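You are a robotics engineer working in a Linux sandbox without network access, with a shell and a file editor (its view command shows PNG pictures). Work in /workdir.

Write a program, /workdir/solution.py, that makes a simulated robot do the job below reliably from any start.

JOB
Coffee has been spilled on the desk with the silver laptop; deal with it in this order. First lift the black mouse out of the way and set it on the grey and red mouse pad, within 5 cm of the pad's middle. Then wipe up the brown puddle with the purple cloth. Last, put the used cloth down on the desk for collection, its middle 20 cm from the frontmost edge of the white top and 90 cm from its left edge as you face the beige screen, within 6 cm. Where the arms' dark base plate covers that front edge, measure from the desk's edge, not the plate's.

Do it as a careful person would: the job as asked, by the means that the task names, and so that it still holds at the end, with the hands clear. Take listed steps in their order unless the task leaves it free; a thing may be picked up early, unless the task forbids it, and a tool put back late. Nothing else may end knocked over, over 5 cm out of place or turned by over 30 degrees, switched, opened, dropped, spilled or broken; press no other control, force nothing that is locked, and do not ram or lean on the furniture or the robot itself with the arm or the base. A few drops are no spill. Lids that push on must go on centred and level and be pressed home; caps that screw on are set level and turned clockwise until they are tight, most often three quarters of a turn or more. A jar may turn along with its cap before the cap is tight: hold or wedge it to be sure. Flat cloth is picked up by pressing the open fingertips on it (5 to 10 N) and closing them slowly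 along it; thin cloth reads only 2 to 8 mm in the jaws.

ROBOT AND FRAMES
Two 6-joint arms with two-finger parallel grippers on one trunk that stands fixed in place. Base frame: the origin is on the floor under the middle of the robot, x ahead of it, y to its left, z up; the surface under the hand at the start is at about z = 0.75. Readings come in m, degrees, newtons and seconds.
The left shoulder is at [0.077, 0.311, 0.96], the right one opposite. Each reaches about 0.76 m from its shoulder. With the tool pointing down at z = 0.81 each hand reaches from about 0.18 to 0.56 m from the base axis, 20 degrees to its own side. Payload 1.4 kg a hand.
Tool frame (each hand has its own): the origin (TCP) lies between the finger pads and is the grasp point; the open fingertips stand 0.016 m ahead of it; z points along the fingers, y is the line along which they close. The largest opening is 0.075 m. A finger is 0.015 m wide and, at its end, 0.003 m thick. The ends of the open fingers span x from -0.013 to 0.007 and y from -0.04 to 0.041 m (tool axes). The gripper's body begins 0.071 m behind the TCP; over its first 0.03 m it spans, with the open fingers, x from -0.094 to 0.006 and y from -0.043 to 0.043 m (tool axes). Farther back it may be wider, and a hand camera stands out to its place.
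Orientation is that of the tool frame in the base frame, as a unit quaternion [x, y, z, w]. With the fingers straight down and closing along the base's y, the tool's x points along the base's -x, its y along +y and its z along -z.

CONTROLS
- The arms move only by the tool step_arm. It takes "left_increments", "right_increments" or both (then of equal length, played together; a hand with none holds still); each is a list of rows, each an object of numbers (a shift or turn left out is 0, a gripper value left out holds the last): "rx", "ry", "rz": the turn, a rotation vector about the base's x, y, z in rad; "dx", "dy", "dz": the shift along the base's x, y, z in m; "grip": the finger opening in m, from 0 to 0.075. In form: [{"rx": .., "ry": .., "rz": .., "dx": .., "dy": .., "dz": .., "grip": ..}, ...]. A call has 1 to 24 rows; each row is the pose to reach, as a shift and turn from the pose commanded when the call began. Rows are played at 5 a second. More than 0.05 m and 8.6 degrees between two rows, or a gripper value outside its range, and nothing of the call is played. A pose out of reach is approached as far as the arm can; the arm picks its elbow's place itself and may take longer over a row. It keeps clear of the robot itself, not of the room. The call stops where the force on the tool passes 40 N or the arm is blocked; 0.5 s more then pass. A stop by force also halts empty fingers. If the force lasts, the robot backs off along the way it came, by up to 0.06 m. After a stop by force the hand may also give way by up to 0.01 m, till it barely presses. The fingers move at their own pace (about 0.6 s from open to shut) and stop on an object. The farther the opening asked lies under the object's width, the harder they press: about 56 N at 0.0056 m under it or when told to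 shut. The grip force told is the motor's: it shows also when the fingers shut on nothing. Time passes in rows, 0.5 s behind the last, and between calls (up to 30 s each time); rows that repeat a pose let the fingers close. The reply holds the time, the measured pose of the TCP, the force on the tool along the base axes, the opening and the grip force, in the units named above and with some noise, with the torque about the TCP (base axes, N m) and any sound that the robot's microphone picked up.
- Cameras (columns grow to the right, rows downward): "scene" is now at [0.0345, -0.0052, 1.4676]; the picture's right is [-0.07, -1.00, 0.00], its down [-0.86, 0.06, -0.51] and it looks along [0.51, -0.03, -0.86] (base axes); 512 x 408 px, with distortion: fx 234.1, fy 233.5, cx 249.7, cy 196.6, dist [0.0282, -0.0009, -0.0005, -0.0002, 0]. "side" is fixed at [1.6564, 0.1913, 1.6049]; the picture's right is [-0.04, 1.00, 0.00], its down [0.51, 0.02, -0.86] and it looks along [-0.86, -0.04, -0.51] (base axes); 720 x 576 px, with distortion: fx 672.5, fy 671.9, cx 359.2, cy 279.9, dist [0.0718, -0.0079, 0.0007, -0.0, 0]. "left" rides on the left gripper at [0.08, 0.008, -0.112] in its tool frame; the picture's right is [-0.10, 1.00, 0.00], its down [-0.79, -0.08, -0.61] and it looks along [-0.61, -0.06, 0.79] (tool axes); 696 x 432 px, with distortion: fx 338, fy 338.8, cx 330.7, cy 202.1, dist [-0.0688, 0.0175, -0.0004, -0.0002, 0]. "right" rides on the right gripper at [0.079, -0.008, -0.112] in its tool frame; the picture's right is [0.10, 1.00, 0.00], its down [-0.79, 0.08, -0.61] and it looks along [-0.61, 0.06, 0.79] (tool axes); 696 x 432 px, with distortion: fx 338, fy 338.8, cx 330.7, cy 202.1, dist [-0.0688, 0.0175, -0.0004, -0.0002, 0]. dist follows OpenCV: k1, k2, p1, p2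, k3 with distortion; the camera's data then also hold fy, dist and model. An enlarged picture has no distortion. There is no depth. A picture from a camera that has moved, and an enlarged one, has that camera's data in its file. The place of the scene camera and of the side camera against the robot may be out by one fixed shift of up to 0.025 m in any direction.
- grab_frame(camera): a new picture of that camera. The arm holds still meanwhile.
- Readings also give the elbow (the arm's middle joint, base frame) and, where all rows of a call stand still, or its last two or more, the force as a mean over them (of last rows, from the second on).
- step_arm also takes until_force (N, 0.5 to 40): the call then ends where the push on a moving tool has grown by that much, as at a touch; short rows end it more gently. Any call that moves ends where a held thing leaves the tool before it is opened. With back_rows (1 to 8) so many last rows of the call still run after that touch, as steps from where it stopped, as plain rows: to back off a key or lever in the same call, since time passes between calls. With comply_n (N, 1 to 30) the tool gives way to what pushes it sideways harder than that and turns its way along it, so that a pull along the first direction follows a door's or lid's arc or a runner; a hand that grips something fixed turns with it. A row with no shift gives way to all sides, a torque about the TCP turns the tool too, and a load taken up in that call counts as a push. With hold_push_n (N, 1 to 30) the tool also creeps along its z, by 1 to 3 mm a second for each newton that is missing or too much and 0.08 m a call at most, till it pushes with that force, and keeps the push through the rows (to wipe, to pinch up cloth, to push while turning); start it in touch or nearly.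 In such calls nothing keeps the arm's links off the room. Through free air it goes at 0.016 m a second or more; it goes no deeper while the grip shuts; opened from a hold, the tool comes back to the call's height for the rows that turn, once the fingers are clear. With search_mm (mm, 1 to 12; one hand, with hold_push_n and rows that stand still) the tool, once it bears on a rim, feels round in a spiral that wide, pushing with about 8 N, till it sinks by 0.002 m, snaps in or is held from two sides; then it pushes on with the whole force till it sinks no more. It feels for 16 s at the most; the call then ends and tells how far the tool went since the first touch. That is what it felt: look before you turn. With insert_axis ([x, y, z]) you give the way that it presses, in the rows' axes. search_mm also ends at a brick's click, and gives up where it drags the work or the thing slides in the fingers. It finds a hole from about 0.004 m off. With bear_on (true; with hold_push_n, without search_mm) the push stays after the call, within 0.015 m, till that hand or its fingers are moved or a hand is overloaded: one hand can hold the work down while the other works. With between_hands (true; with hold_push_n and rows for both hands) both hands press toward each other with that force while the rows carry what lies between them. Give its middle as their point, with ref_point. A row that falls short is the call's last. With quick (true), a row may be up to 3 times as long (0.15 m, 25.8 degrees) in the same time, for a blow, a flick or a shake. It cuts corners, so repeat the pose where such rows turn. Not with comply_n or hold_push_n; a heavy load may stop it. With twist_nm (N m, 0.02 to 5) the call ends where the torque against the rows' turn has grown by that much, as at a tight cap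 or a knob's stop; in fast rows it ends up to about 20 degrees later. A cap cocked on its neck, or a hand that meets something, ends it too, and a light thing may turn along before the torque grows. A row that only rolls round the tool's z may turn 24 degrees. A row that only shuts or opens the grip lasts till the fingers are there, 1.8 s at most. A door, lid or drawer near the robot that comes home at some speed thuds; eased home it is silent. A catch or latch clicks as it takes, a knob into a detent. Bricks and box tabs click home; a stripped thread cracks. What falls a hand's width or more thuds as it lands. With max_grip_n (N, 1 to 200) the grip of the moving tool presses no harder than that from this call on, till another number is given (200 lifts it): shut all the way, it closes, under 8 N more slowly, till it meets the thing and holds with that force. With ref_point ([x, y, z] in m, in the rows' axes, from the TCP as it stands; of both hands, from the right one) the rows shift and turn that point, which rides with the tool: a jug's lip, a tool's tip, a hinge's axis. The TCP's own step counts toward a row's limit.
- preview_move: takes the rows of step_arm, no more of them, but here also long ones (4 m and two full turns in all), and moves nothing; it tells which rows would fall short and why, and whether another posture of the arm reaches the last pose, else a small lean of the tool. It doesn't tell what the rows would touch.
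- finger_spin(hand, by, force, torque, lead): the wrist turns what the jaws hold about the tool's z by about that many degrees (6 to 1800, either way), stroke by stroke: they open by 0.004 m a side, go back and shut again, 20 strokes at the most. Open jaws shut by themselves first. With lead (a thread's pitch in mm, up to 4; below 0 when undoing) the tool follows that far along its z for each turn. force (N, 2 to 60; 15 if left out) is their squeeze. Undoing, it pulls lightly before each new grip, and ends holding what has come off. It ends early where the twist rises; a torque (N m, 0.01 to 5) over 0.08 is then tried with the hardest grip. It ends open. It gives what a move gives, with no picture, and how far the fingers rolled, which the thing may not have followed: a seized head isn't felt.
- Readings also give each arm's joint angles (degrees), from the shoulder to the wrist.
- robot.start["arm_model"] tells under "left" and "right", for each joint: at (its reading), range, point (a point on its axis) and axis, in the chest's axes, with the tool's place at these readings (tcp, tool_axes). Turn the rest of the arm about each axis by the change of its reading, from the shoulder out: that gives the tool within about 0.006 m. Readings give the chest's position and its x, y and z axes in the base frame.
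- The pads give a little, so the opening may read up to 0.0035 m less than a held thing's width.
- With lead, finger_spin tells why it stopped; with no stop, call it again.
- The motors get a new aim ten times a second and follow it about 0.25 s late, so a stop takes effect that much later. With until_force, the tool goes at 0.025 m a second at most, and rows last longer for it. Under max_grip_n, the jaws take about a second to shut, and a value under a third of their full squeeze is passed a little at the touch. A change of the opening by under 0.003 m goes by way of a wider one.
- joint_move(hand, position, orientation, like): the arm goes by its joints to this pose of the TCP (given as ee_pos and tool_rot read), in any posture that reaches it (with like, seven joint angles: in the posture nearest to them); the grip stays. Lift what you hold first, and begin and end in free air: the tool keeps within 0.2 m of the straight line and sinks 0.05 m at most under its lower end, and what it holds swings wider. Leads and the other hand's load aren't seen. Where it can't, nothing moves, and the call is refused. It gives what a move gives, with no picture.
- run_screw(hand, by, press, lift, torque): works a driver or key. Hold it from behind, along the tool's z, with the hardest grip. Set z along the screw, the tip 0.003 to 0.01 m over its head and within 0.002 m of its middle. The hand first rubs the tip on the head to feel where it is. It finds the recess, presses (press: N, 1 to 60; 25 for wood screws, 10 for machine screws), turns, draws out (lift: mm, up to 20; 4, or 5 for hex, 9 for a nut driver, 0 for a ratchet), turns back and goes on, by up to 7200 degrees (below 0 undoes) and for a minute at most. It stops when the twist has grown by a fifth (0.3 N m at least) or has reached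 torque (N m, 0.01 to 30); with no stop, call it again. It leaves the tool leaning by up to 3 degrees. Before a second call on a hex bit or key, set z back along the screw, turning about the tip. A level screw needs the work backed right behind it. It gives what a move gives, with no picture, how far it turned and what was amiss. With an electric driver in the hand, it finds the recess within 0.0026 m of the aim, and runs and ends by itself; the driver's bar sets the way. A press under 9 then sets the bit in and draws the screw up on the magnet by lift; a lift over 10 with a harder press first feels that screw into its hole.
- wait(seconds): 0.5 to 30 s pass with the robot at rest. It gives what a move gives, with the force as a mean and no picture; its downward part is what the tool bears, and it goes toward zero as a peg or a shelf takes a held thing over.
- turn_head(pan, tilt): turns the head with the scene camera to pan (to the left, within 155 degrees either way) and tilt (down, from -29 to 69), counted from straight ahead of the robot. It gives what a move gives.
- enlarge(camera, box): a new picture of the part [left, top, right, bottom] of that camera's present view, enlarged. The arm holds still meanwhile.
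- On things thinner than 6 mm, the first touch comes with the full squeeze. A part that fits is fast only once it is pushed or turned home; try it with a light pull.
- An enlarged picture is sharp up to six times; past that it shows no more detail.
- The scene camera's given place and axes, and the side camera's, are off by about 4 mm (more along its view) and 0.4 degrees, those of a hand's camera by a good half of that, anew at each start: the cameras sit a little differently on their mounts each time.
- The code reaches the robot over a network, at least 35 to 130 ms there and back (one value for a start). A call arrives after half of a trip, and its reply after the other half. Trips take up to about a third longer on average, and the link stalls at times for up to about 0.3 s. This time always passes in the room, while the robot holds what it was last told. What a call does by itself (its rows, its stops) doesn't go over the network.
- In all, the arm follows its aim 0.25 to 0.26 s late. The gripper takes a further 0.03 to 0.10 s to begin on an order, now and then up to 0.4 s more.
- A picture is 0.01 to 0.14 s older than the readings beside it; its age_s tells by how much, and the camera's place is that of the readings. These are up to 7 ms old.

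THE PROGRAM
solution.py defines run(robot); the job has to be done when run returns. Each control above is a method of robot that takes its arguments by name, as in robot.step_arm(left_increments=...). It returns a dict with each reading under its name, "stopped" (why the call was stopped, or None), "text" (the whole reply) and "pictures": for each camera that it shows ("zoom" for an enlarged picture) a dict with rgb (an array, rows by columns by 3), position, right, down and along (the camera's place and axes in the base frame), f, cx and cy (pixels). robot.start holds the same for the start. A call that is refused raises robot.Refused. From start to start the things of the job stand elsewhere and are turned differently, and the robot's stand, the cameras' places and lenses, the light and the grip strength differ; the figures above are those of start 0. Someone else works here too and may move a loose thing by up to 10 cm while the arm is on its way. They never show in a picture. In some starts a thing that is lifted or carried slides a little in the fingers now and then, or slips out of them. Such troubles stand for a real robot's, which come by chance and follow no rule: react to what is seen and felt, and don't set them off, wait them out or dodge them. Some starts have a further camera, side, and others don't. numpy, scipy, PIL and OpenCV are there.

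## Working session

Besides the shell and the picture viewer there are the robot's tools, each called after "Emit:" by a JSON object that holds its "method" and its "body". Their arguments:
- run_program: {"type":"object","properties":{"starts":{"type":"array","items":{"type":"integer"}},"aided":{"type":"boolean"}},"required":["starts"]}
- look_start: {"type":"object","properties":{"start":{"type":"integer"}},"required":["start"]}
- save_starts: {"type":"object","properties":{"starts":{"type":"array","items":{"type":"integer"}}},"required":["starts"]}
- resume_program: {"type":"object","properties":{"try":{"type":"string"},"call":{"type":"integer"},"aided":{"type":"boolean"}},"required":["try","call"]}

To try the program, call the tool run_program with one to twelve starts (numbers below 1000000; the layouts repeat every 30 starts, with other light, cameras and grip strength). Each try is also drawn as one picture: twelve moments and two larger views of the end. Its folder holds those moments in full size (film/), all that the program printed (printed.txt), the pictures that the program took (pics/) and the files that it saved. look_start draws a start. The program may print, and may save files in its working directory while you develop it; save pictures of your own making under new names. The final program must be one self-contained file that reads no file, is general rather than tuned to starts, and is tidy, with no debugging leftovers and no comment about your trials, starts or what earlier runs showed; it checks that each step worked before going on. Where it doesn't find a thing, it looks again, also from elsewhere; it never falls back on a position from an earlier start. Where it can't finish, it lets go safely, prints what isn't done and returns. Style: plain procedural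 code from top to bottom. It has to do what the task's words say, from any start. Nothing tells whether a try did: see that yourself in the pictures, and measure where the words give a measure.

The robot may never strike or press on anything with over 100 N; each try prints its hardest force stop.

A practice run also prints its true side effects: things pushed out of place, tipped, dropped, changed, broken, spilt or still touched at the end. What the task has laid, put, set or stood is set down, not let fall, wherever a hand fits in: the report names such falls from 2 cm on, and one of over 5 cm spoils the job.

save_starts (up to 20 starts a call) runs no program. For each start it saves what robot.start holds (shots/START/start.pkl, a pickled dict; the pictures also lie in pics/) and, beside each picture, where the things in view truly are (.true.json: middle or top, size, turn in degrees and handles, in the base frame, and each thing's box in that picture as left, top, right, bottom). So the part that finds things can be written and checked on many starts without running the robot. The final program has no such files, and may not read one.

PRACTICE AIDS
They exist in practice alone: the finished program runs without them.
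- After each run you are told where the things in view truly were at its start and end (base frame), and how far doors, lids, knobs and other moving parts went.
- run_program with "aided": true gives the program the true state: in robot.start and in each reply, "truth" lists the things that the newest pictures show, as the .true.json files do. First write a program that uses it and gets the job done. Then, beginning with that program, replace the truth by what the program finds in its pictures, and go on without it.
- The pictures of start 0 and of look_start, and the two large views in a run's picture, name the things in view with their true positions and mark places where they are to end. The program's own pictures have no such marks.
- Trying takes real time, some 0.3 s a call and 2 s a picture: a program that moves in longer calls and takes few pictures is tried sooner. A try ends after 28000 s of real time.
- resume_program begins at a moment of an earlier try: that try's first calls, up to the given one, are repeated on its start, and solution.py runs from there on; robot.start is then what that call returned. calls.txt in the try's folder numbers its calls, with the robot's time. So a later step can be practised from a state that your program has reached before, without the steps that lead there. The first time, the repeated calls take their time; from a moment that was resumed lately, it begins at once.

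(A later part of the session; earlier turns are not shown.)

```bash
cd /workdir && cat dev/b_see.py
```

```text
# ---------------------------------------------------------------- finding things in pictures

def find_head_error(pic):
    """The head camera's error, from the outline of the robot's own base plate."""
    colours, places, shown = top_view(pic, (0.04, 0), (0.18, 0.49), 0.002, PLATE_Z)
    grey = colours.mean(2)
    blue = colours[..., 2] / grey
    core = (np.abs(places[..., 0] - 0.07) < 0.05) & (np.abs(places[..., 1]) < 0.2)
    alike = (blue > np.median(blue[core]) - 0.11) & (grey < 1.7 * np.median(grey[core]))
    found = blobs(opened(alike & shown, 2), 20000)
    if not found:
        return None
    pixels = project(pic, places[rim(ndimage.binary_fill_holes(found[0])) & shrunk(shown, 4)][::3])

    def off_outline(error):
        x, y, _ = on_plane(corrected(pic, error), pixels, PLATE_Z).T
        return np.max([PLATE_BACK - x, x - PLATE_FRONT, np.abs(y) - PLATE_SIDE], 0)

    def misfit(error, scale):
        return np.r_[0.5 * bounded(off_outline(error) / scale), error[:3] / 0.015, error[3:] / 0.005]

    error = np.zeros(6)
    for scale in (0.02, 0.008, 0.003, 0.0015):
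        error = least_squares(misfit, error, x_scale=0.01, args=(scale,)).x
    fits = np.mean(np.abs(off_outline(error)) < 0.002) > 0.45
    return error if fits and np.linalg.norm(error[:3]) < 0.045 else None


def find_collection_spot(pic, hidden):
    """The cloth's last place, from the desk's frontmost edge and the corner at its left end.

    hidden marks the pixels that the robot itself covers.
    """
    cell = 0.003
    colours, places, shown = top_view(pic, (0.5, 0.4), (0.8, 0.9), cell)
    covered = top_view(dict(pic, rgb=255.0 * hidden), (0.5, 0.4), (0.8, 0.9), cell)[0] > 100
    clear = shrunk(shown & ~covered, 2)
    grey = colours.mean(2)
    ahead = clear & (apart(places, np.array([0.45, 0.05, 0])) < 0.25)
    if ahead.sum() < 500:
        return None
    white = np.percentile(grey[ahead], 70)
    top = opened(grey > 0.55 * white, 2)
    floor = opened((grey < 0.42 * white) & clear, 4)
    edge = rim(top) & grown(floor, 4) & clear
    smooth = cv2.GaussianBlur(grey, (0, 0), 2)
    points, normals = places[edge], bearing(np.stack(np.gradient(smooth), -1)[edge])

    # The front edge is the longest straight one that has the robot on its floor side.
    lines = []
    for angle in np.arange(-80, 80, 0.5):
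        facing = points[np.abs(wrap(normals - angle)) < 15]
        counts, bins = np.histogram(facing @ flat(angle), np.arange(0, 0.36, cell))
        middle = bins[np.convolve(counts, [1, 1, 1], "same").argmax()] + cell / 2
        lines.append(facing[np.abs(facing @ flat(angle) - middle) < 1.5 * cell])
    line = max(lines, key=len)
    if len(line) * cell < 0.12:
        return None
    angle = wrap(long_axis(line) + 90, 180)
    inward, leftward = flat(angle), flat(angle + 90)
    front = np.mean(line @ inward) - cell / 2

    # The left edge starts at right angles where the front edge ends.
    depth = places @ inward - front
    past_end = places @ leftward - np.percentile(line @ leftward, 98)
    falling = np.abs(wrap(bearing(np.stack(np.gradient(smooth), -1)) - angle + 90)) < 25
    side = places[rim(top) & clear & falling & (np.abs(depth - 0.05) < 0.035) & (np.abs(past_end) < 0.05)]
    if len(side) * cell < 0.03:
        return None
    left = np.median(side @ leftward) + cell / 2
    return at_height((front + FROM_FRONT) * inward + (left - FROM_LEFT) * leftward, 0)


def desk_view(pic, middle=(0.55, 0.0), half=(0.42, 0.66)):
    """A top view in 2 mm cells, with each colour as a share of the bare desk's."""
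    colours, places, shown = top_view(pic, middle, half, 0.002)
    x, y = (places[..., 0] - middle[0]) / half[0], (places[..., 1] - middle[1]) / half[1]
    terms = np.stack([np.ones_like(x), x, y, x * x, x * y, y * y], -1)
    some_terms, some = terms[shown][::17], colours[shown][::17]
    white = np.percentile(colours[shown & (x * x + y * y < 0.6)], 70, axis=0)
    for tolerance in (0.25, 0.15, 0.08):
        bare = (np.abs(some / white - 1) < tolerance).all(1)
        weights = np.linalg.lstsq(some_terms[bare], some[bare], rcond=None)[0]
        white = np.maximum(some_terms @ weights, 1)
    shares = colours / np.maximum(terms @ weights, 1)
    shares[~shrunk(shown, 2)] = 1
    return shares, places


def purple(shares):
    red, green, blue = np.moveaxis(shares, -1, 0)
    return (blue > 1.5 * green) & (red > 1.25 * green) & (blue > 0.2)


def brown(shares):
    red, green, blue = np.moveaxis(shares, -1, 0)
    return (red > 1.35 * green) & (green > 1.35 * blue) & (green < 0.6) & (red > 0.25)


def find_cloth(pic):
    """The cloth's middle and the bearing of its long side."""
    shares, places = desk_view(pic)
    found = blobs(opened(shrunk(grown(purple(shares), 2), 2), 3), 1200)
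    if not found:
        return None
    points = on_plane(pic, project(pic, places[found[0]]), DESK_Z + 0.012)
    return dict(middle=at_height(points.mean(0), 0), axis=long_axis(points))


def find_puddle(pic):
    """The places covered by coffee: a brown patch with mostly bare desk around it."""
    shares, places = desk_view(pic)
    for patch in blobs(ndimage.binary_fill_holes(shrunk(grown(opened(brown(shares), 1), 5), 5)), 250, 9000):
        around = shares[grown(patch, 8) & ~grown(patch, 4)]
        coffee = np.median(shares[patch & brown(shares)], axis=0)
        if np.mean((np.abs(around - 1) < 0.2).all(1)) > 0.5 and coffee[0] < 0.85:
            return places[patch]
    return None


def find_pad(pic):
    """The pad's middle and the bearing of its long side: a grey rectangle with red on it."""
    shares, places = desk_view(pic)
    red, green, blue = np.moveaxis(shares, -1, 0)
    reddish = (red > 1.4 * green) & (np.abs(np.log(green / blue)) < 0.25) & (red > 0.4)
    bare = green > 0.78
    grey = opened(~bare & ~grown(opened(purple(shares), 2), 4), 10)
    found = [part for part in blobs(grey, 7000, 30000) if reddish[part].sum() > 300]
    if not found:
        return None
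    pad = max(found, key=lambda part: reddish[part].sum())
    points = places[rim(pad) & grown(bare, 2)]
    middle = places[pad].mean(0)

    def off_outline(guess):
        d = points - at_height(guess, 0)
        return np.max(np.abs([d @ flat(guess[2]), d @ flat(guess[2] + 90)]).T - PAD_HALF, 1)

    fits = []
    for angle in range(0, 180, 30):
        guess = np.r_[middle[:2], angle]
        for scale in (0.02, 0.003):
            fit = least_squares(lambda g: bounded(off_outline(g) / scale), guess, x_scale=[0.01, 0.01, 5])
            guess = fit.x
        fits.append(fit)
    best = min(fits, key=lambda fit: fit.cost).x
    if np.sum(np.abs(off_outline(best)) < 0.005) < 200:
        return None
    return dict(middle=at_height(best, 0), axis=best[2])


def mouse_points(middle, axis):
    """Points of the mouse's shell, with its nose at the bearing axis."""
    arc = np.radians(np.arange(0, 181, 15))
    points = []
    for x, half, wall, dome in MOUSE_SECTIONS:
        points += [[x, half * np.cos(a), wall + (dome - wall) * np.sin(a)] for a in arc]
        points += [[0.95 * x, side * 0.95 * half, 0.001] for side in (-1, 1)]
    return middle + np.array(points) @ np.stack([flat(axis), flat(axis + 90), UP])


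def outline(pic, points):
    """Evenly spread points on the outline of a convex thing, and its outward normals in the picture."""
    pixels = project(pic, points)
    order = cv2.convexHull(pixels.astype(np.float32), returnPoints=False)[:, 0]
    order = np.r_[order, order[0]]
    way = np.r_[0, np.cumsum(np.linalg.norm(np.diff(pixels[order], axis=0), axis=1))]
    steps = np.linspace(0, way[-1], 72, endpoint=False)
    weights = np.stack([np.interp(steps, way, order == i) for i in range(len(points))], 1)
    ring = weights @ pixels
    normals = (np.roll(ring, -1, 0) - np.roll(ring, 1, 0))[:, ::-1] * [1, -1]
    return weights, normals / np.linalg.norm(normals, axis=1, keepdims=True)


def fit_dark_shape(pic, shape, guess, spread, search):
    """Fit the outline of the points shape(values) to dark-to-light edges.

    spread is how far the values may be from the guess; search is how far the outline may be
    from its guessed place, as a share of its size. Gives the values and the share of the
    outline that lies on an edge.
    """
    grey = np.sqrt(cv2.GaussianBlur(pic["rgb"].astype(np.float32).mean(2), (0, 0), 1.0))

    def sample(pixels):
        return ndimage.map_coordinates(grey, [pixels[..., 1], pixels[..., 0]], order=1, mode="nearest")

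    values = np.array(guess, float)
    weights, normals = outline(pic, shape(values))
    ring = project(pic, weights @ shape(values))
    size = np.sqrt(cv2.contourArea(ring.astype(np.float32)))
    steps = np.arange(-search, search + 0.01, 0.025) * size
    shifts = np.stack(np.meshgrid(steps, steps), -1).reshape(-1, 1, 2)
    inner, outer = (sample(ring + shifts + side * 0.05 * size * normals) for side in (-1, 1))
    shift = shifts[np.clip(outer / (inner + 1) - 1, -0.3, 0.6).mean(1).argmax()]

    for span in (0.14, 0.09, 0.05, 0.035):
        weights, normals = outline(pic, shape(values))
        ring = project(pic, weights @ shape(values)) + shift
        steps = np.arange(-span * size - 1, span * size + 1, 0.5)
        probes = ring[:, None] + steps[:, None] * normals[:, None]
        rise = sample(probes + normals[:, None]) - sample(probes - normals[:, None])
        edges = probes[np.arange(len(ring)), rise.argmax(1)]
        sharp = (rise.max(1) > 0.35) & in_picture(pic, edges, 3)

        def off_edges(v):
            return ((project(pic, weights @ shape(v)) - edges) * normals).sum(1)[sharp] / size

        def misfit(v):
            return np.r_[bounded(off_edges(v) / (0.3 * span)), (v - guess) / spread]

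        values, shift = least_squares(misfit, values, x_scale=spread, max_nfev=12).x, 0
    return values, np.sum(np.abs(off_edges(values)) < 0.012 + 0.4 / size) / len(ring)


def find_mouse_roughly(pic):
    """Middles and long axes of the dark patches that have a mouse's size, likeliest first."""
    shares, places = desk_view(pic)
    found = []
    for level in (0.2, 0.27, 0.34, 0.42, 0.5):
        for patch in blobs(opened(ndimage.binary_fill_holes(opened(shares.max(2) < level, 2)), 8), 1000, 3300):
            points = on_plane(pic, project(pic, places[patch]), DESK_Z + 0.015)
            width, length = 4 * np.sqrt(np.linalg.eigvalsh(np.cov(points[:, :2].T)))
            odd = abs(width - 0.072) + abs(length - 0.121)
            if odd < 0.04:
                found.append((odd, at_height(points.mean(0), 0), long_axis(points)))
    distinct = []
    for _, middle, axis in sorted(found, key=lambda item: item[0]):
        if all(apart(middle, other["middle"]) > 0.04 for other in distinct):
            distinct.append(dict(middle=middle, axis=axis))
    return distinct


def find_mouse(pic, rough):
    """The middle of the mouse's foot and the bearing of its nose, from its outline."""
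    shell = mouse_points(np.zeros(3), 0)

    def shape(v):
        return at_height(v, 0) + shell @ np.stack([flat(v[2]), flat(v[2] + 90), UP])

    fits = [fit_dark_shape(pic, shape, np.r_[rough["middle"][:2], rough["axis"] + flip],
                           np.array([0.02, 0.02, 30]), 0.1) for flip in (0, 180)]
    values, share = max(fits, key=lambda fit: fit[1])
    return dict(middle=at_height(values, 0), axis=wrap(values[2]), share=share) if share > 0.5 else None


def find_hand_error(pic, tcp, mouse):
    """How the hand truly stands to the mouse, against its readings: a shift, and a turn about the TCP."""
    shell = mouse_points(mouse["middle"], mouse["axis"])

    def shape(v):
        return tcp + (shell - tcp - v[:3]) @ Rotation.from_rotvec(v[3:]).as_matrix()

    spread = np.array([0.008, 0.008, 0.005, 0.04, 0.04, 0.04])
    values, share = fit_dark_shape(pic, shape, np.zeros(6), spread, 0.4)
    return values, share
```

```bash
cd /workdir && cat dev/motion.py dev/dbg.py dev/e2.py dev/e3.py
```

```text
import numpy as np
import cv2
from scipy.spatial.transform import Rotation

DESK_Z = 0.75
OPEN = 0.075
UP = np.array([0.0, 0.0, 1.0])
DOWN = np.diag([-1.0, 1.0, -1.0])
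ARM_BASE = {"left": np.array([0.06, 0.3, 0.0]), "right": np.array([0.06, -0.3, 0.0])}
now = {}

def note(reply):
    now.update(reply)
    return reply

def pose(hand):
    return np.array(now[hand + "_ee_pos"]), Rotation.from_quat(now[hand + "_tool_rot"]).as_matrix()

def tool(heading, pitch=0.0, slant=0.0):
    angles = np.stack(np.broadcast_arrays(heading, slant, -np.asarray(pitch)), -1)
    return Rotation.from_euler("ZXY", angles, degrees=True).as_matrix() @ DOWN

def bearing(v):
    return np.degrees(np.arctan2(v[..., 1], v[..., 0]))

def lean_and_twist(rot):
    axis = np.cross(-UP, rot[:, 2])
    lean = axis / max(np.linalg.norm(axis), 1e-9) * np.arccos(np.clip(-rot[2, 2], -1, 1))
    upright = Rotation.from_rotvec(-lean).as_matrix() @ rot
    return np.r_[lean, bearing(-upright[:, 0])]

def row(shift, turn=(0, 0, 0), grip=None):
    r = dict(zip(("dx", "dy", "dz", "rx", "ry", "rz"), map(float, np.r_[shift, turn])))
    if grip is not None:
        r["grip"] = float(grip)
    return r

def play(robot, hand, rows, **options):
    return note(robot.step_arm(**{hand + "_increments": rows}, **options))

def move(robot, hand, place, rot=None, step=0.03, grip=None, **options):
    for _ in range(4):
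        p0, r0 = pose(hand)
        rot = r0 if rot is None else rot
        a, b = lean_and_twist(r0), lean_and_twist(rot)
        angle = np.degrees(np.linalg.norm((b - a)[:3])) + abs(b[3] - a[3])
        n = int(max(np.linalg.norm(place - p0) / step, angle / (step * 180))) + 1
        rows = []
        for i in range(1, min(n, 24) + 1):
            t = i / n - 0.06 * np.sin(2 * np.pi * i / n)
            c = a + t * (b - a)
            r = Rotation.from_rotvec(c[:3]).as_matrix() @ tool(c[3])
            rows.append(row(t * (place - p0), Rotation.from_matrix(r @ r0.T).as_rotvec(), grip))
        reply = play(robot, hand, rows, **options)
        if n <= 24 or reply["stopped"]:
            break
    return reply

def flat(angle):
    a = np.radians(angle)
    return np.stack([np.cos(a), np.sin(a), 0 * a], -1)

def in_reach(hand, place, rot, stretch=0.502):
    wrist = place - rot @ np.array([0.044, 0.0, 0.1663]) - ARM_BASE[hand]
    out = flat(bearing(wrist))
    pitch = np.arctan2((rot[..., 2] * out).sum(-1), -rot[..., 2, 2])
    ahead = (wrist * out).sum(-1) - 0.02 - 0.074 * np.sin(pitch)
    above = wrist[..., 2] + 0.074 * np.cos(pitch) - 0.96
    inward = -np.cos(pitch)[..., None] * out - np.sin(pitch)[..., None] * UP
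    roll = np.arctan2((rot[..., 1] * inward).sum(-1), (rot[..., 0] * inward).sum(-1))
    return (np.hypot(ahead, above) < stretch) & (np.abs(roll) < np.radians(108))

def reach(robot, hand, place, rot=None, within=0.004, tries=3, **options):
    for _ in range(tries):
        move(robot, hand, place, rot, **options)
        if np.linalg.norm(pose(hand)[0] - place) < within:
            break

def park(robot, hand):
    heading = 28 if hand == "left" else -28
    move(robot, hand, ARM_BASE[hand] + 0.22 * flat(heading) + 1.0 * UP, tool(heading), step=0.033)

def plan_mouse(mouse, axis, goal):
    flip, pitch, slant, along = [g.ravel() for g in np.meshgrid(
        [0, 180], np.arange(-30, 46, 5.0), np.arange(-28, 29, 4.0), [-0.012, 0, 0.012])]
    best = None
    for hand in ARM_BASE:
        rot = tool(axis + flip, pitch, slant)
        height = 0.018 + 0.036 * np.abs(np.sin(np.radians(slant)))
        offset = along[:, None] * flat(axis + flip) + height[:, None] * UP
        cost = np.abs(slant) + slant**2 / 25 + 0.1 * np.abs(pitch) + 0.5*np.maximum(pitch-35,0) + 250 * np.abs(along)
        toward = bearing(goal - ARM_BASE[hand])
        turn, short, tip = [g.ravel() for g in np.meshgrid(np.arange(-110, 111, 10.0), np.arange(0, 0.2, 0.005), [0, 4, 8])]
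        tipped = Rotation.from_rotvec(np.radians(tip)[:, None] * flat(toward - 90)).as_matrix()
        for i in sorted(np.flatnonzero(in_reach(hand, mouse + offset, rot)), key=cost.item):
            if best and cost[i] > best["cost"]:
                continue
            end_rot = tipped @ tool(toward + turn, pitch[i], slant[i])
            end = goal - short[:, None] * flat(toward) + along[i] * flat(toward + turn) + height[i] * UP
            swing = np.abs((toward + turn - axis - flip[i] + 180) % 360 - 180)
            total = cost[i] + 500 * short + 1500 * np.maximum(short - 0.02, 0) + 1.2 * tip + 0.02 * swing
            camera = (end + end_rot @ [0.088, 0, -0.122])[:, 2] - DESK_Z
            total[~in_reach(hand, end, end_rot) | (camera < 0.036)] = np.inf
            j = total.argmin()
            if total[j] < (best["cost"] if best else np.inf):
                best = dict(cost=total[j], hand=hand, rot=rot[i], offset=offset[i], end=end[j], end_rot=end_rot[j],
                            info=np.array([(axis+flip[i]+180)%360-180, pitch[i], slant[i], along[i], turn[j], short[j], tip[j]]))
    return best

np.set_printoptions(precision=4,suppress=True,linewidth=200)
def show(tag,hand,target=None):
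    p,R=pose(hand);lt=lean_and_twist(R)
    extra=[l for l in now['text'].split('\n') if not any(l.startswith(k) for k in('time_s','left_','right_','chest','head','left joints','right joints'))]
    print(f"{tag} t={now['time_s']} p={p} err={None if target is None else ((p-target)*1000).round(1)} lean={np.degrees(lt[:2]).round(1)} tw={lt[3]:.1f} F={now[hand+'_force']} gap={now[hand+'_finger_gap']} gf={now[hand+'_finger_force']} stop={now['stopped']} {extra}")
def true(name):
    return [t for t in now['truth'] if t['name']==name][0]
def zoom_at(robot,cam,P,half):
    pic=robot.start['pictures'][cam] if cam in robot.start['pictures'] else robot.grab_frame(camera=cam)['pictures'][cam]
    robot.start['pictures'][cam]=pic
    d=np.array(P)-pic['position'];z=d@pic['along']
    u=pic['cx']+pic['f']*(d@pic['right'])/z;v=pic['cy']+pic['f']*(d@pic['down'])/z;h=half*pic['f']/z
    H,W=pic['rgb'].shape[:2]
    u=np.clip(u,h,W-h);v=np.clip(v,h*.8,H-h*.8)
    o=robot.enlarge(camera=cam,box=[int(u-h),int(v-h*.8),int(u+h),int(v+h*.8)])
    if 'truth' in o: now['truth']=o['truth']
import builtins
def print(*a):
    with open('log.txt','a') as f: builtins.print(*a,file=f)

def pic(robot,cam):
    import json
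    o=robot.grab_frame(camera=cam);now['truth']=o['truth']
    if cam in ARM_BASE: print('PIC',json.dumps(dict(pos=now[cam+'_ee_pos'],rot=now[cam+'_tool_rot'],q=now[cam+'_joint angles'],mouse=[t for t in o['truth'] if t['name']=='mouse'])))
def run(robot):
    note(robot.start)
    m=true('mouse');pad=true('mouse pad')
    park(robot,'left');show('park','left');park(robot,'right');show('park','right')
    note(robot.turn_head(pan=0,tilt=66));del robot.start['pictures']['scene']
    zoom_at(robot,'scene',[0.55,0.03,.75],0.62)
    zoom_at(robot,'scene',m['centre'],0.15)
    m=true('mouse')
    c=np.r_[m['centre'][:2],.75]
    b=plan_mouse(c,m['yaw']+90,np.r_[pad['centre'][:2],.753]);h=b['hand'];R=b['rot'];print(b['info'])
    g=c+b['offset']
    t=g-0.09*R[:,2]+0.015*UP;reach(robot,h,t,R,within=0.008);show('pre1',h,t);pic(robot,h)
    t=g-0.05*R[:,2];reach(robot,h,t,R,within=0.002,step=0.015);show('pre2',h,t);pic(robot,h)
    reach(robot,h,g,R,within=0.003,step=0.012,tries=2);show('at',h,g);pic(robot,h)
    zoom_at(robot,'side',c,0.2)
    play(robot,h,[row([0,0,0],grip=0)]*2,max_grip_n=30);show('shut',h,g);pic(robot,h)
    t=pose(h)[0]+0.035*UP;reach(robot,h,t,step=0.012,within=0.008);show('lift',h,t);pic(robot,h)
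    t=b['end']+0.035*UP;reach(robot,h,t,b['end_rot'],step=0.025,within=0.008);show('carry',h,t);pic(robot,h)
    t=b['end']-0.006*UP;move(robot,h,t,b['end_rot'],step=0.008);show('set',h,t);pic(robot,h)
    zoom_at(robot,'side',t,0.2)
    play(robot,h,[row([0,0,0],grip=OPEN)]*2);show('open',h,t)
    t=pose(h)[0]-0.06*pose(h)[1][:,2]+0.04*UP;move(robot,h,t,step=0.015);show('back',h,t)
    t=np.array([0.52,0.25,0.9]);move(robot,h,t,tool(0,15));show('away',h,t)
    zoom_at(robot,'scene',pad['centre'],0.2)
    note(robot.turn_head(pan=55,tilt=55));pic(robot,'scene')

def trace(robot,h,pts,step):
    p0=pts[0];rows=[]
    for a,b in zip(pts[:-1],pts[1:]):
        n=int(np.linalg.norm(b-a)/step)+1
        rows+=[a+(b-a)*(i+1)/n for i in range(n)]
    for k in range(0,len(rows),24):
        play(robot,h,[row(q-p0) for q in rows[k:k+24]]);p0=rows[k:k+24][-1];show('trace',h,p0)
def run(robot):
    note(robot.start)
    h='right'
    pad=np.array(true('mouse pad')['centre']);pad[2]=.75
    mode={(64,-5):0,(59,-5):1,(64,0):2,(59,-10):3}[(round(pad[0]*100),round(pad[1]*100))]
    pud=pad+[-0.166,0.176,0];spot=pad+[-0.283,0.004,0]
    c=np.array(true('purple cloth')['centre'])+[[-0.01,0,0.01,-0.02][mode],0.0,0];c[2]=.75
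    note(robot.turn_head(pan=0,tilt=66));del robot.start['pictures']['scene']
    R=tool(bearing(c-ARM_BASE[h]),36)
    t=c+[0,0,0.06];reach(robot,h,t,R,within=0.008);show('over',h,t)
    zoom_at(robot,'scene',pud,0.2)
    play(robot,h,[row(np.array([0,0,-0.07])*i/7-flat(bearing(c-ARM_BASE[h]))*0.004*max(0,i-3)) for i in range(1,8)]);show('down',h,c)
    play(robot,h,[row([0,0,0],grip=g) for g in np.linspace(0.07,0,8)]);show('close',h,c)
    t=pose(h)[0]+[-0.07,0,0.19];move(robot,h,t,R,step=0.02);show('lift',h,t)
    zoom_at(robot,'side',t-[0,0,.05],0.25);print(true('purple cloth'))
    out=flat(bearing(pud-ARM_BASE[h]));side=np.cross(UP,out);R=tool(bearing(out),38 if mode!=2 else 42)
    t=pud+[0,0,0.16]-0.06*out;move(robot,h,t,R,step=0.03);show('carry',h,t)
    t=pud+[0,0,0.05]-0.01*out;reach(robot,h,t,R,step=0.02,within=.01);show('lower',h,t)
    depth=[0.05,0.05,0.05,0.03][mode]
    for rnd in range(3):
        play(robot,h,[row((-UP*depth-out*0.25*depth)*i/4) for i in range(1,5)]);show('press',h,pud)
        if rnd==0: zoom_at(robot,'side',pud,0.2)
        p=pose(h)[0]
        if mode in(0,2): trace(robot,h,[p,p+side*.08,p-side*.08,p+side*.08,p-side*.08,p],0.02)
        elif mode==1: trace(robot,h,[p]+[p+0.06*flat(a) for a in range(0,721,30)]+[p],0.02)
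        else: trace(robot,h,[p]+[p+0.06*flat(a) for a in range(0,721,30)]+[p],0.02)
        play(robot,h,[row((UP*0.14-out*0.03)*i/6) for i in range(1,7)])
        t=spot+[-0.03,-0.07,0.15];move(robot,h,t,tool(30,20));show('away',h,t)
        zoom_at(robot,'scene',pud,0.2);print(true('purple cloth'))
        if rnd<2:
            move(robot,h,pud+[0,0,0.14]-0.05*out,R)
            t=pud+[0,0,0.05]-0.01*out;reach(robot,h,t,R,step=0.02,within=.01);show('lower',h,t)
    move(robot,h,spot+[0,0,0.14],tool(35,25))
    t=spot+[0,0,0.035];move(robot,h,t,tool(35,30),step=0.015);show('lay',h,t)
    play(robot,h,[row([0,0,0],grip=g) for g in (0.03,0.05,0.07)]);show('open',h,t)
    t=spot+[-0.04,-0.03,0.15];move(robot,h,t,step=0.02);park(robot,h)
    zoom_at(robot,'scene',(spot+pud)/2,0.3);print(true('purple cloth'),spot)
```

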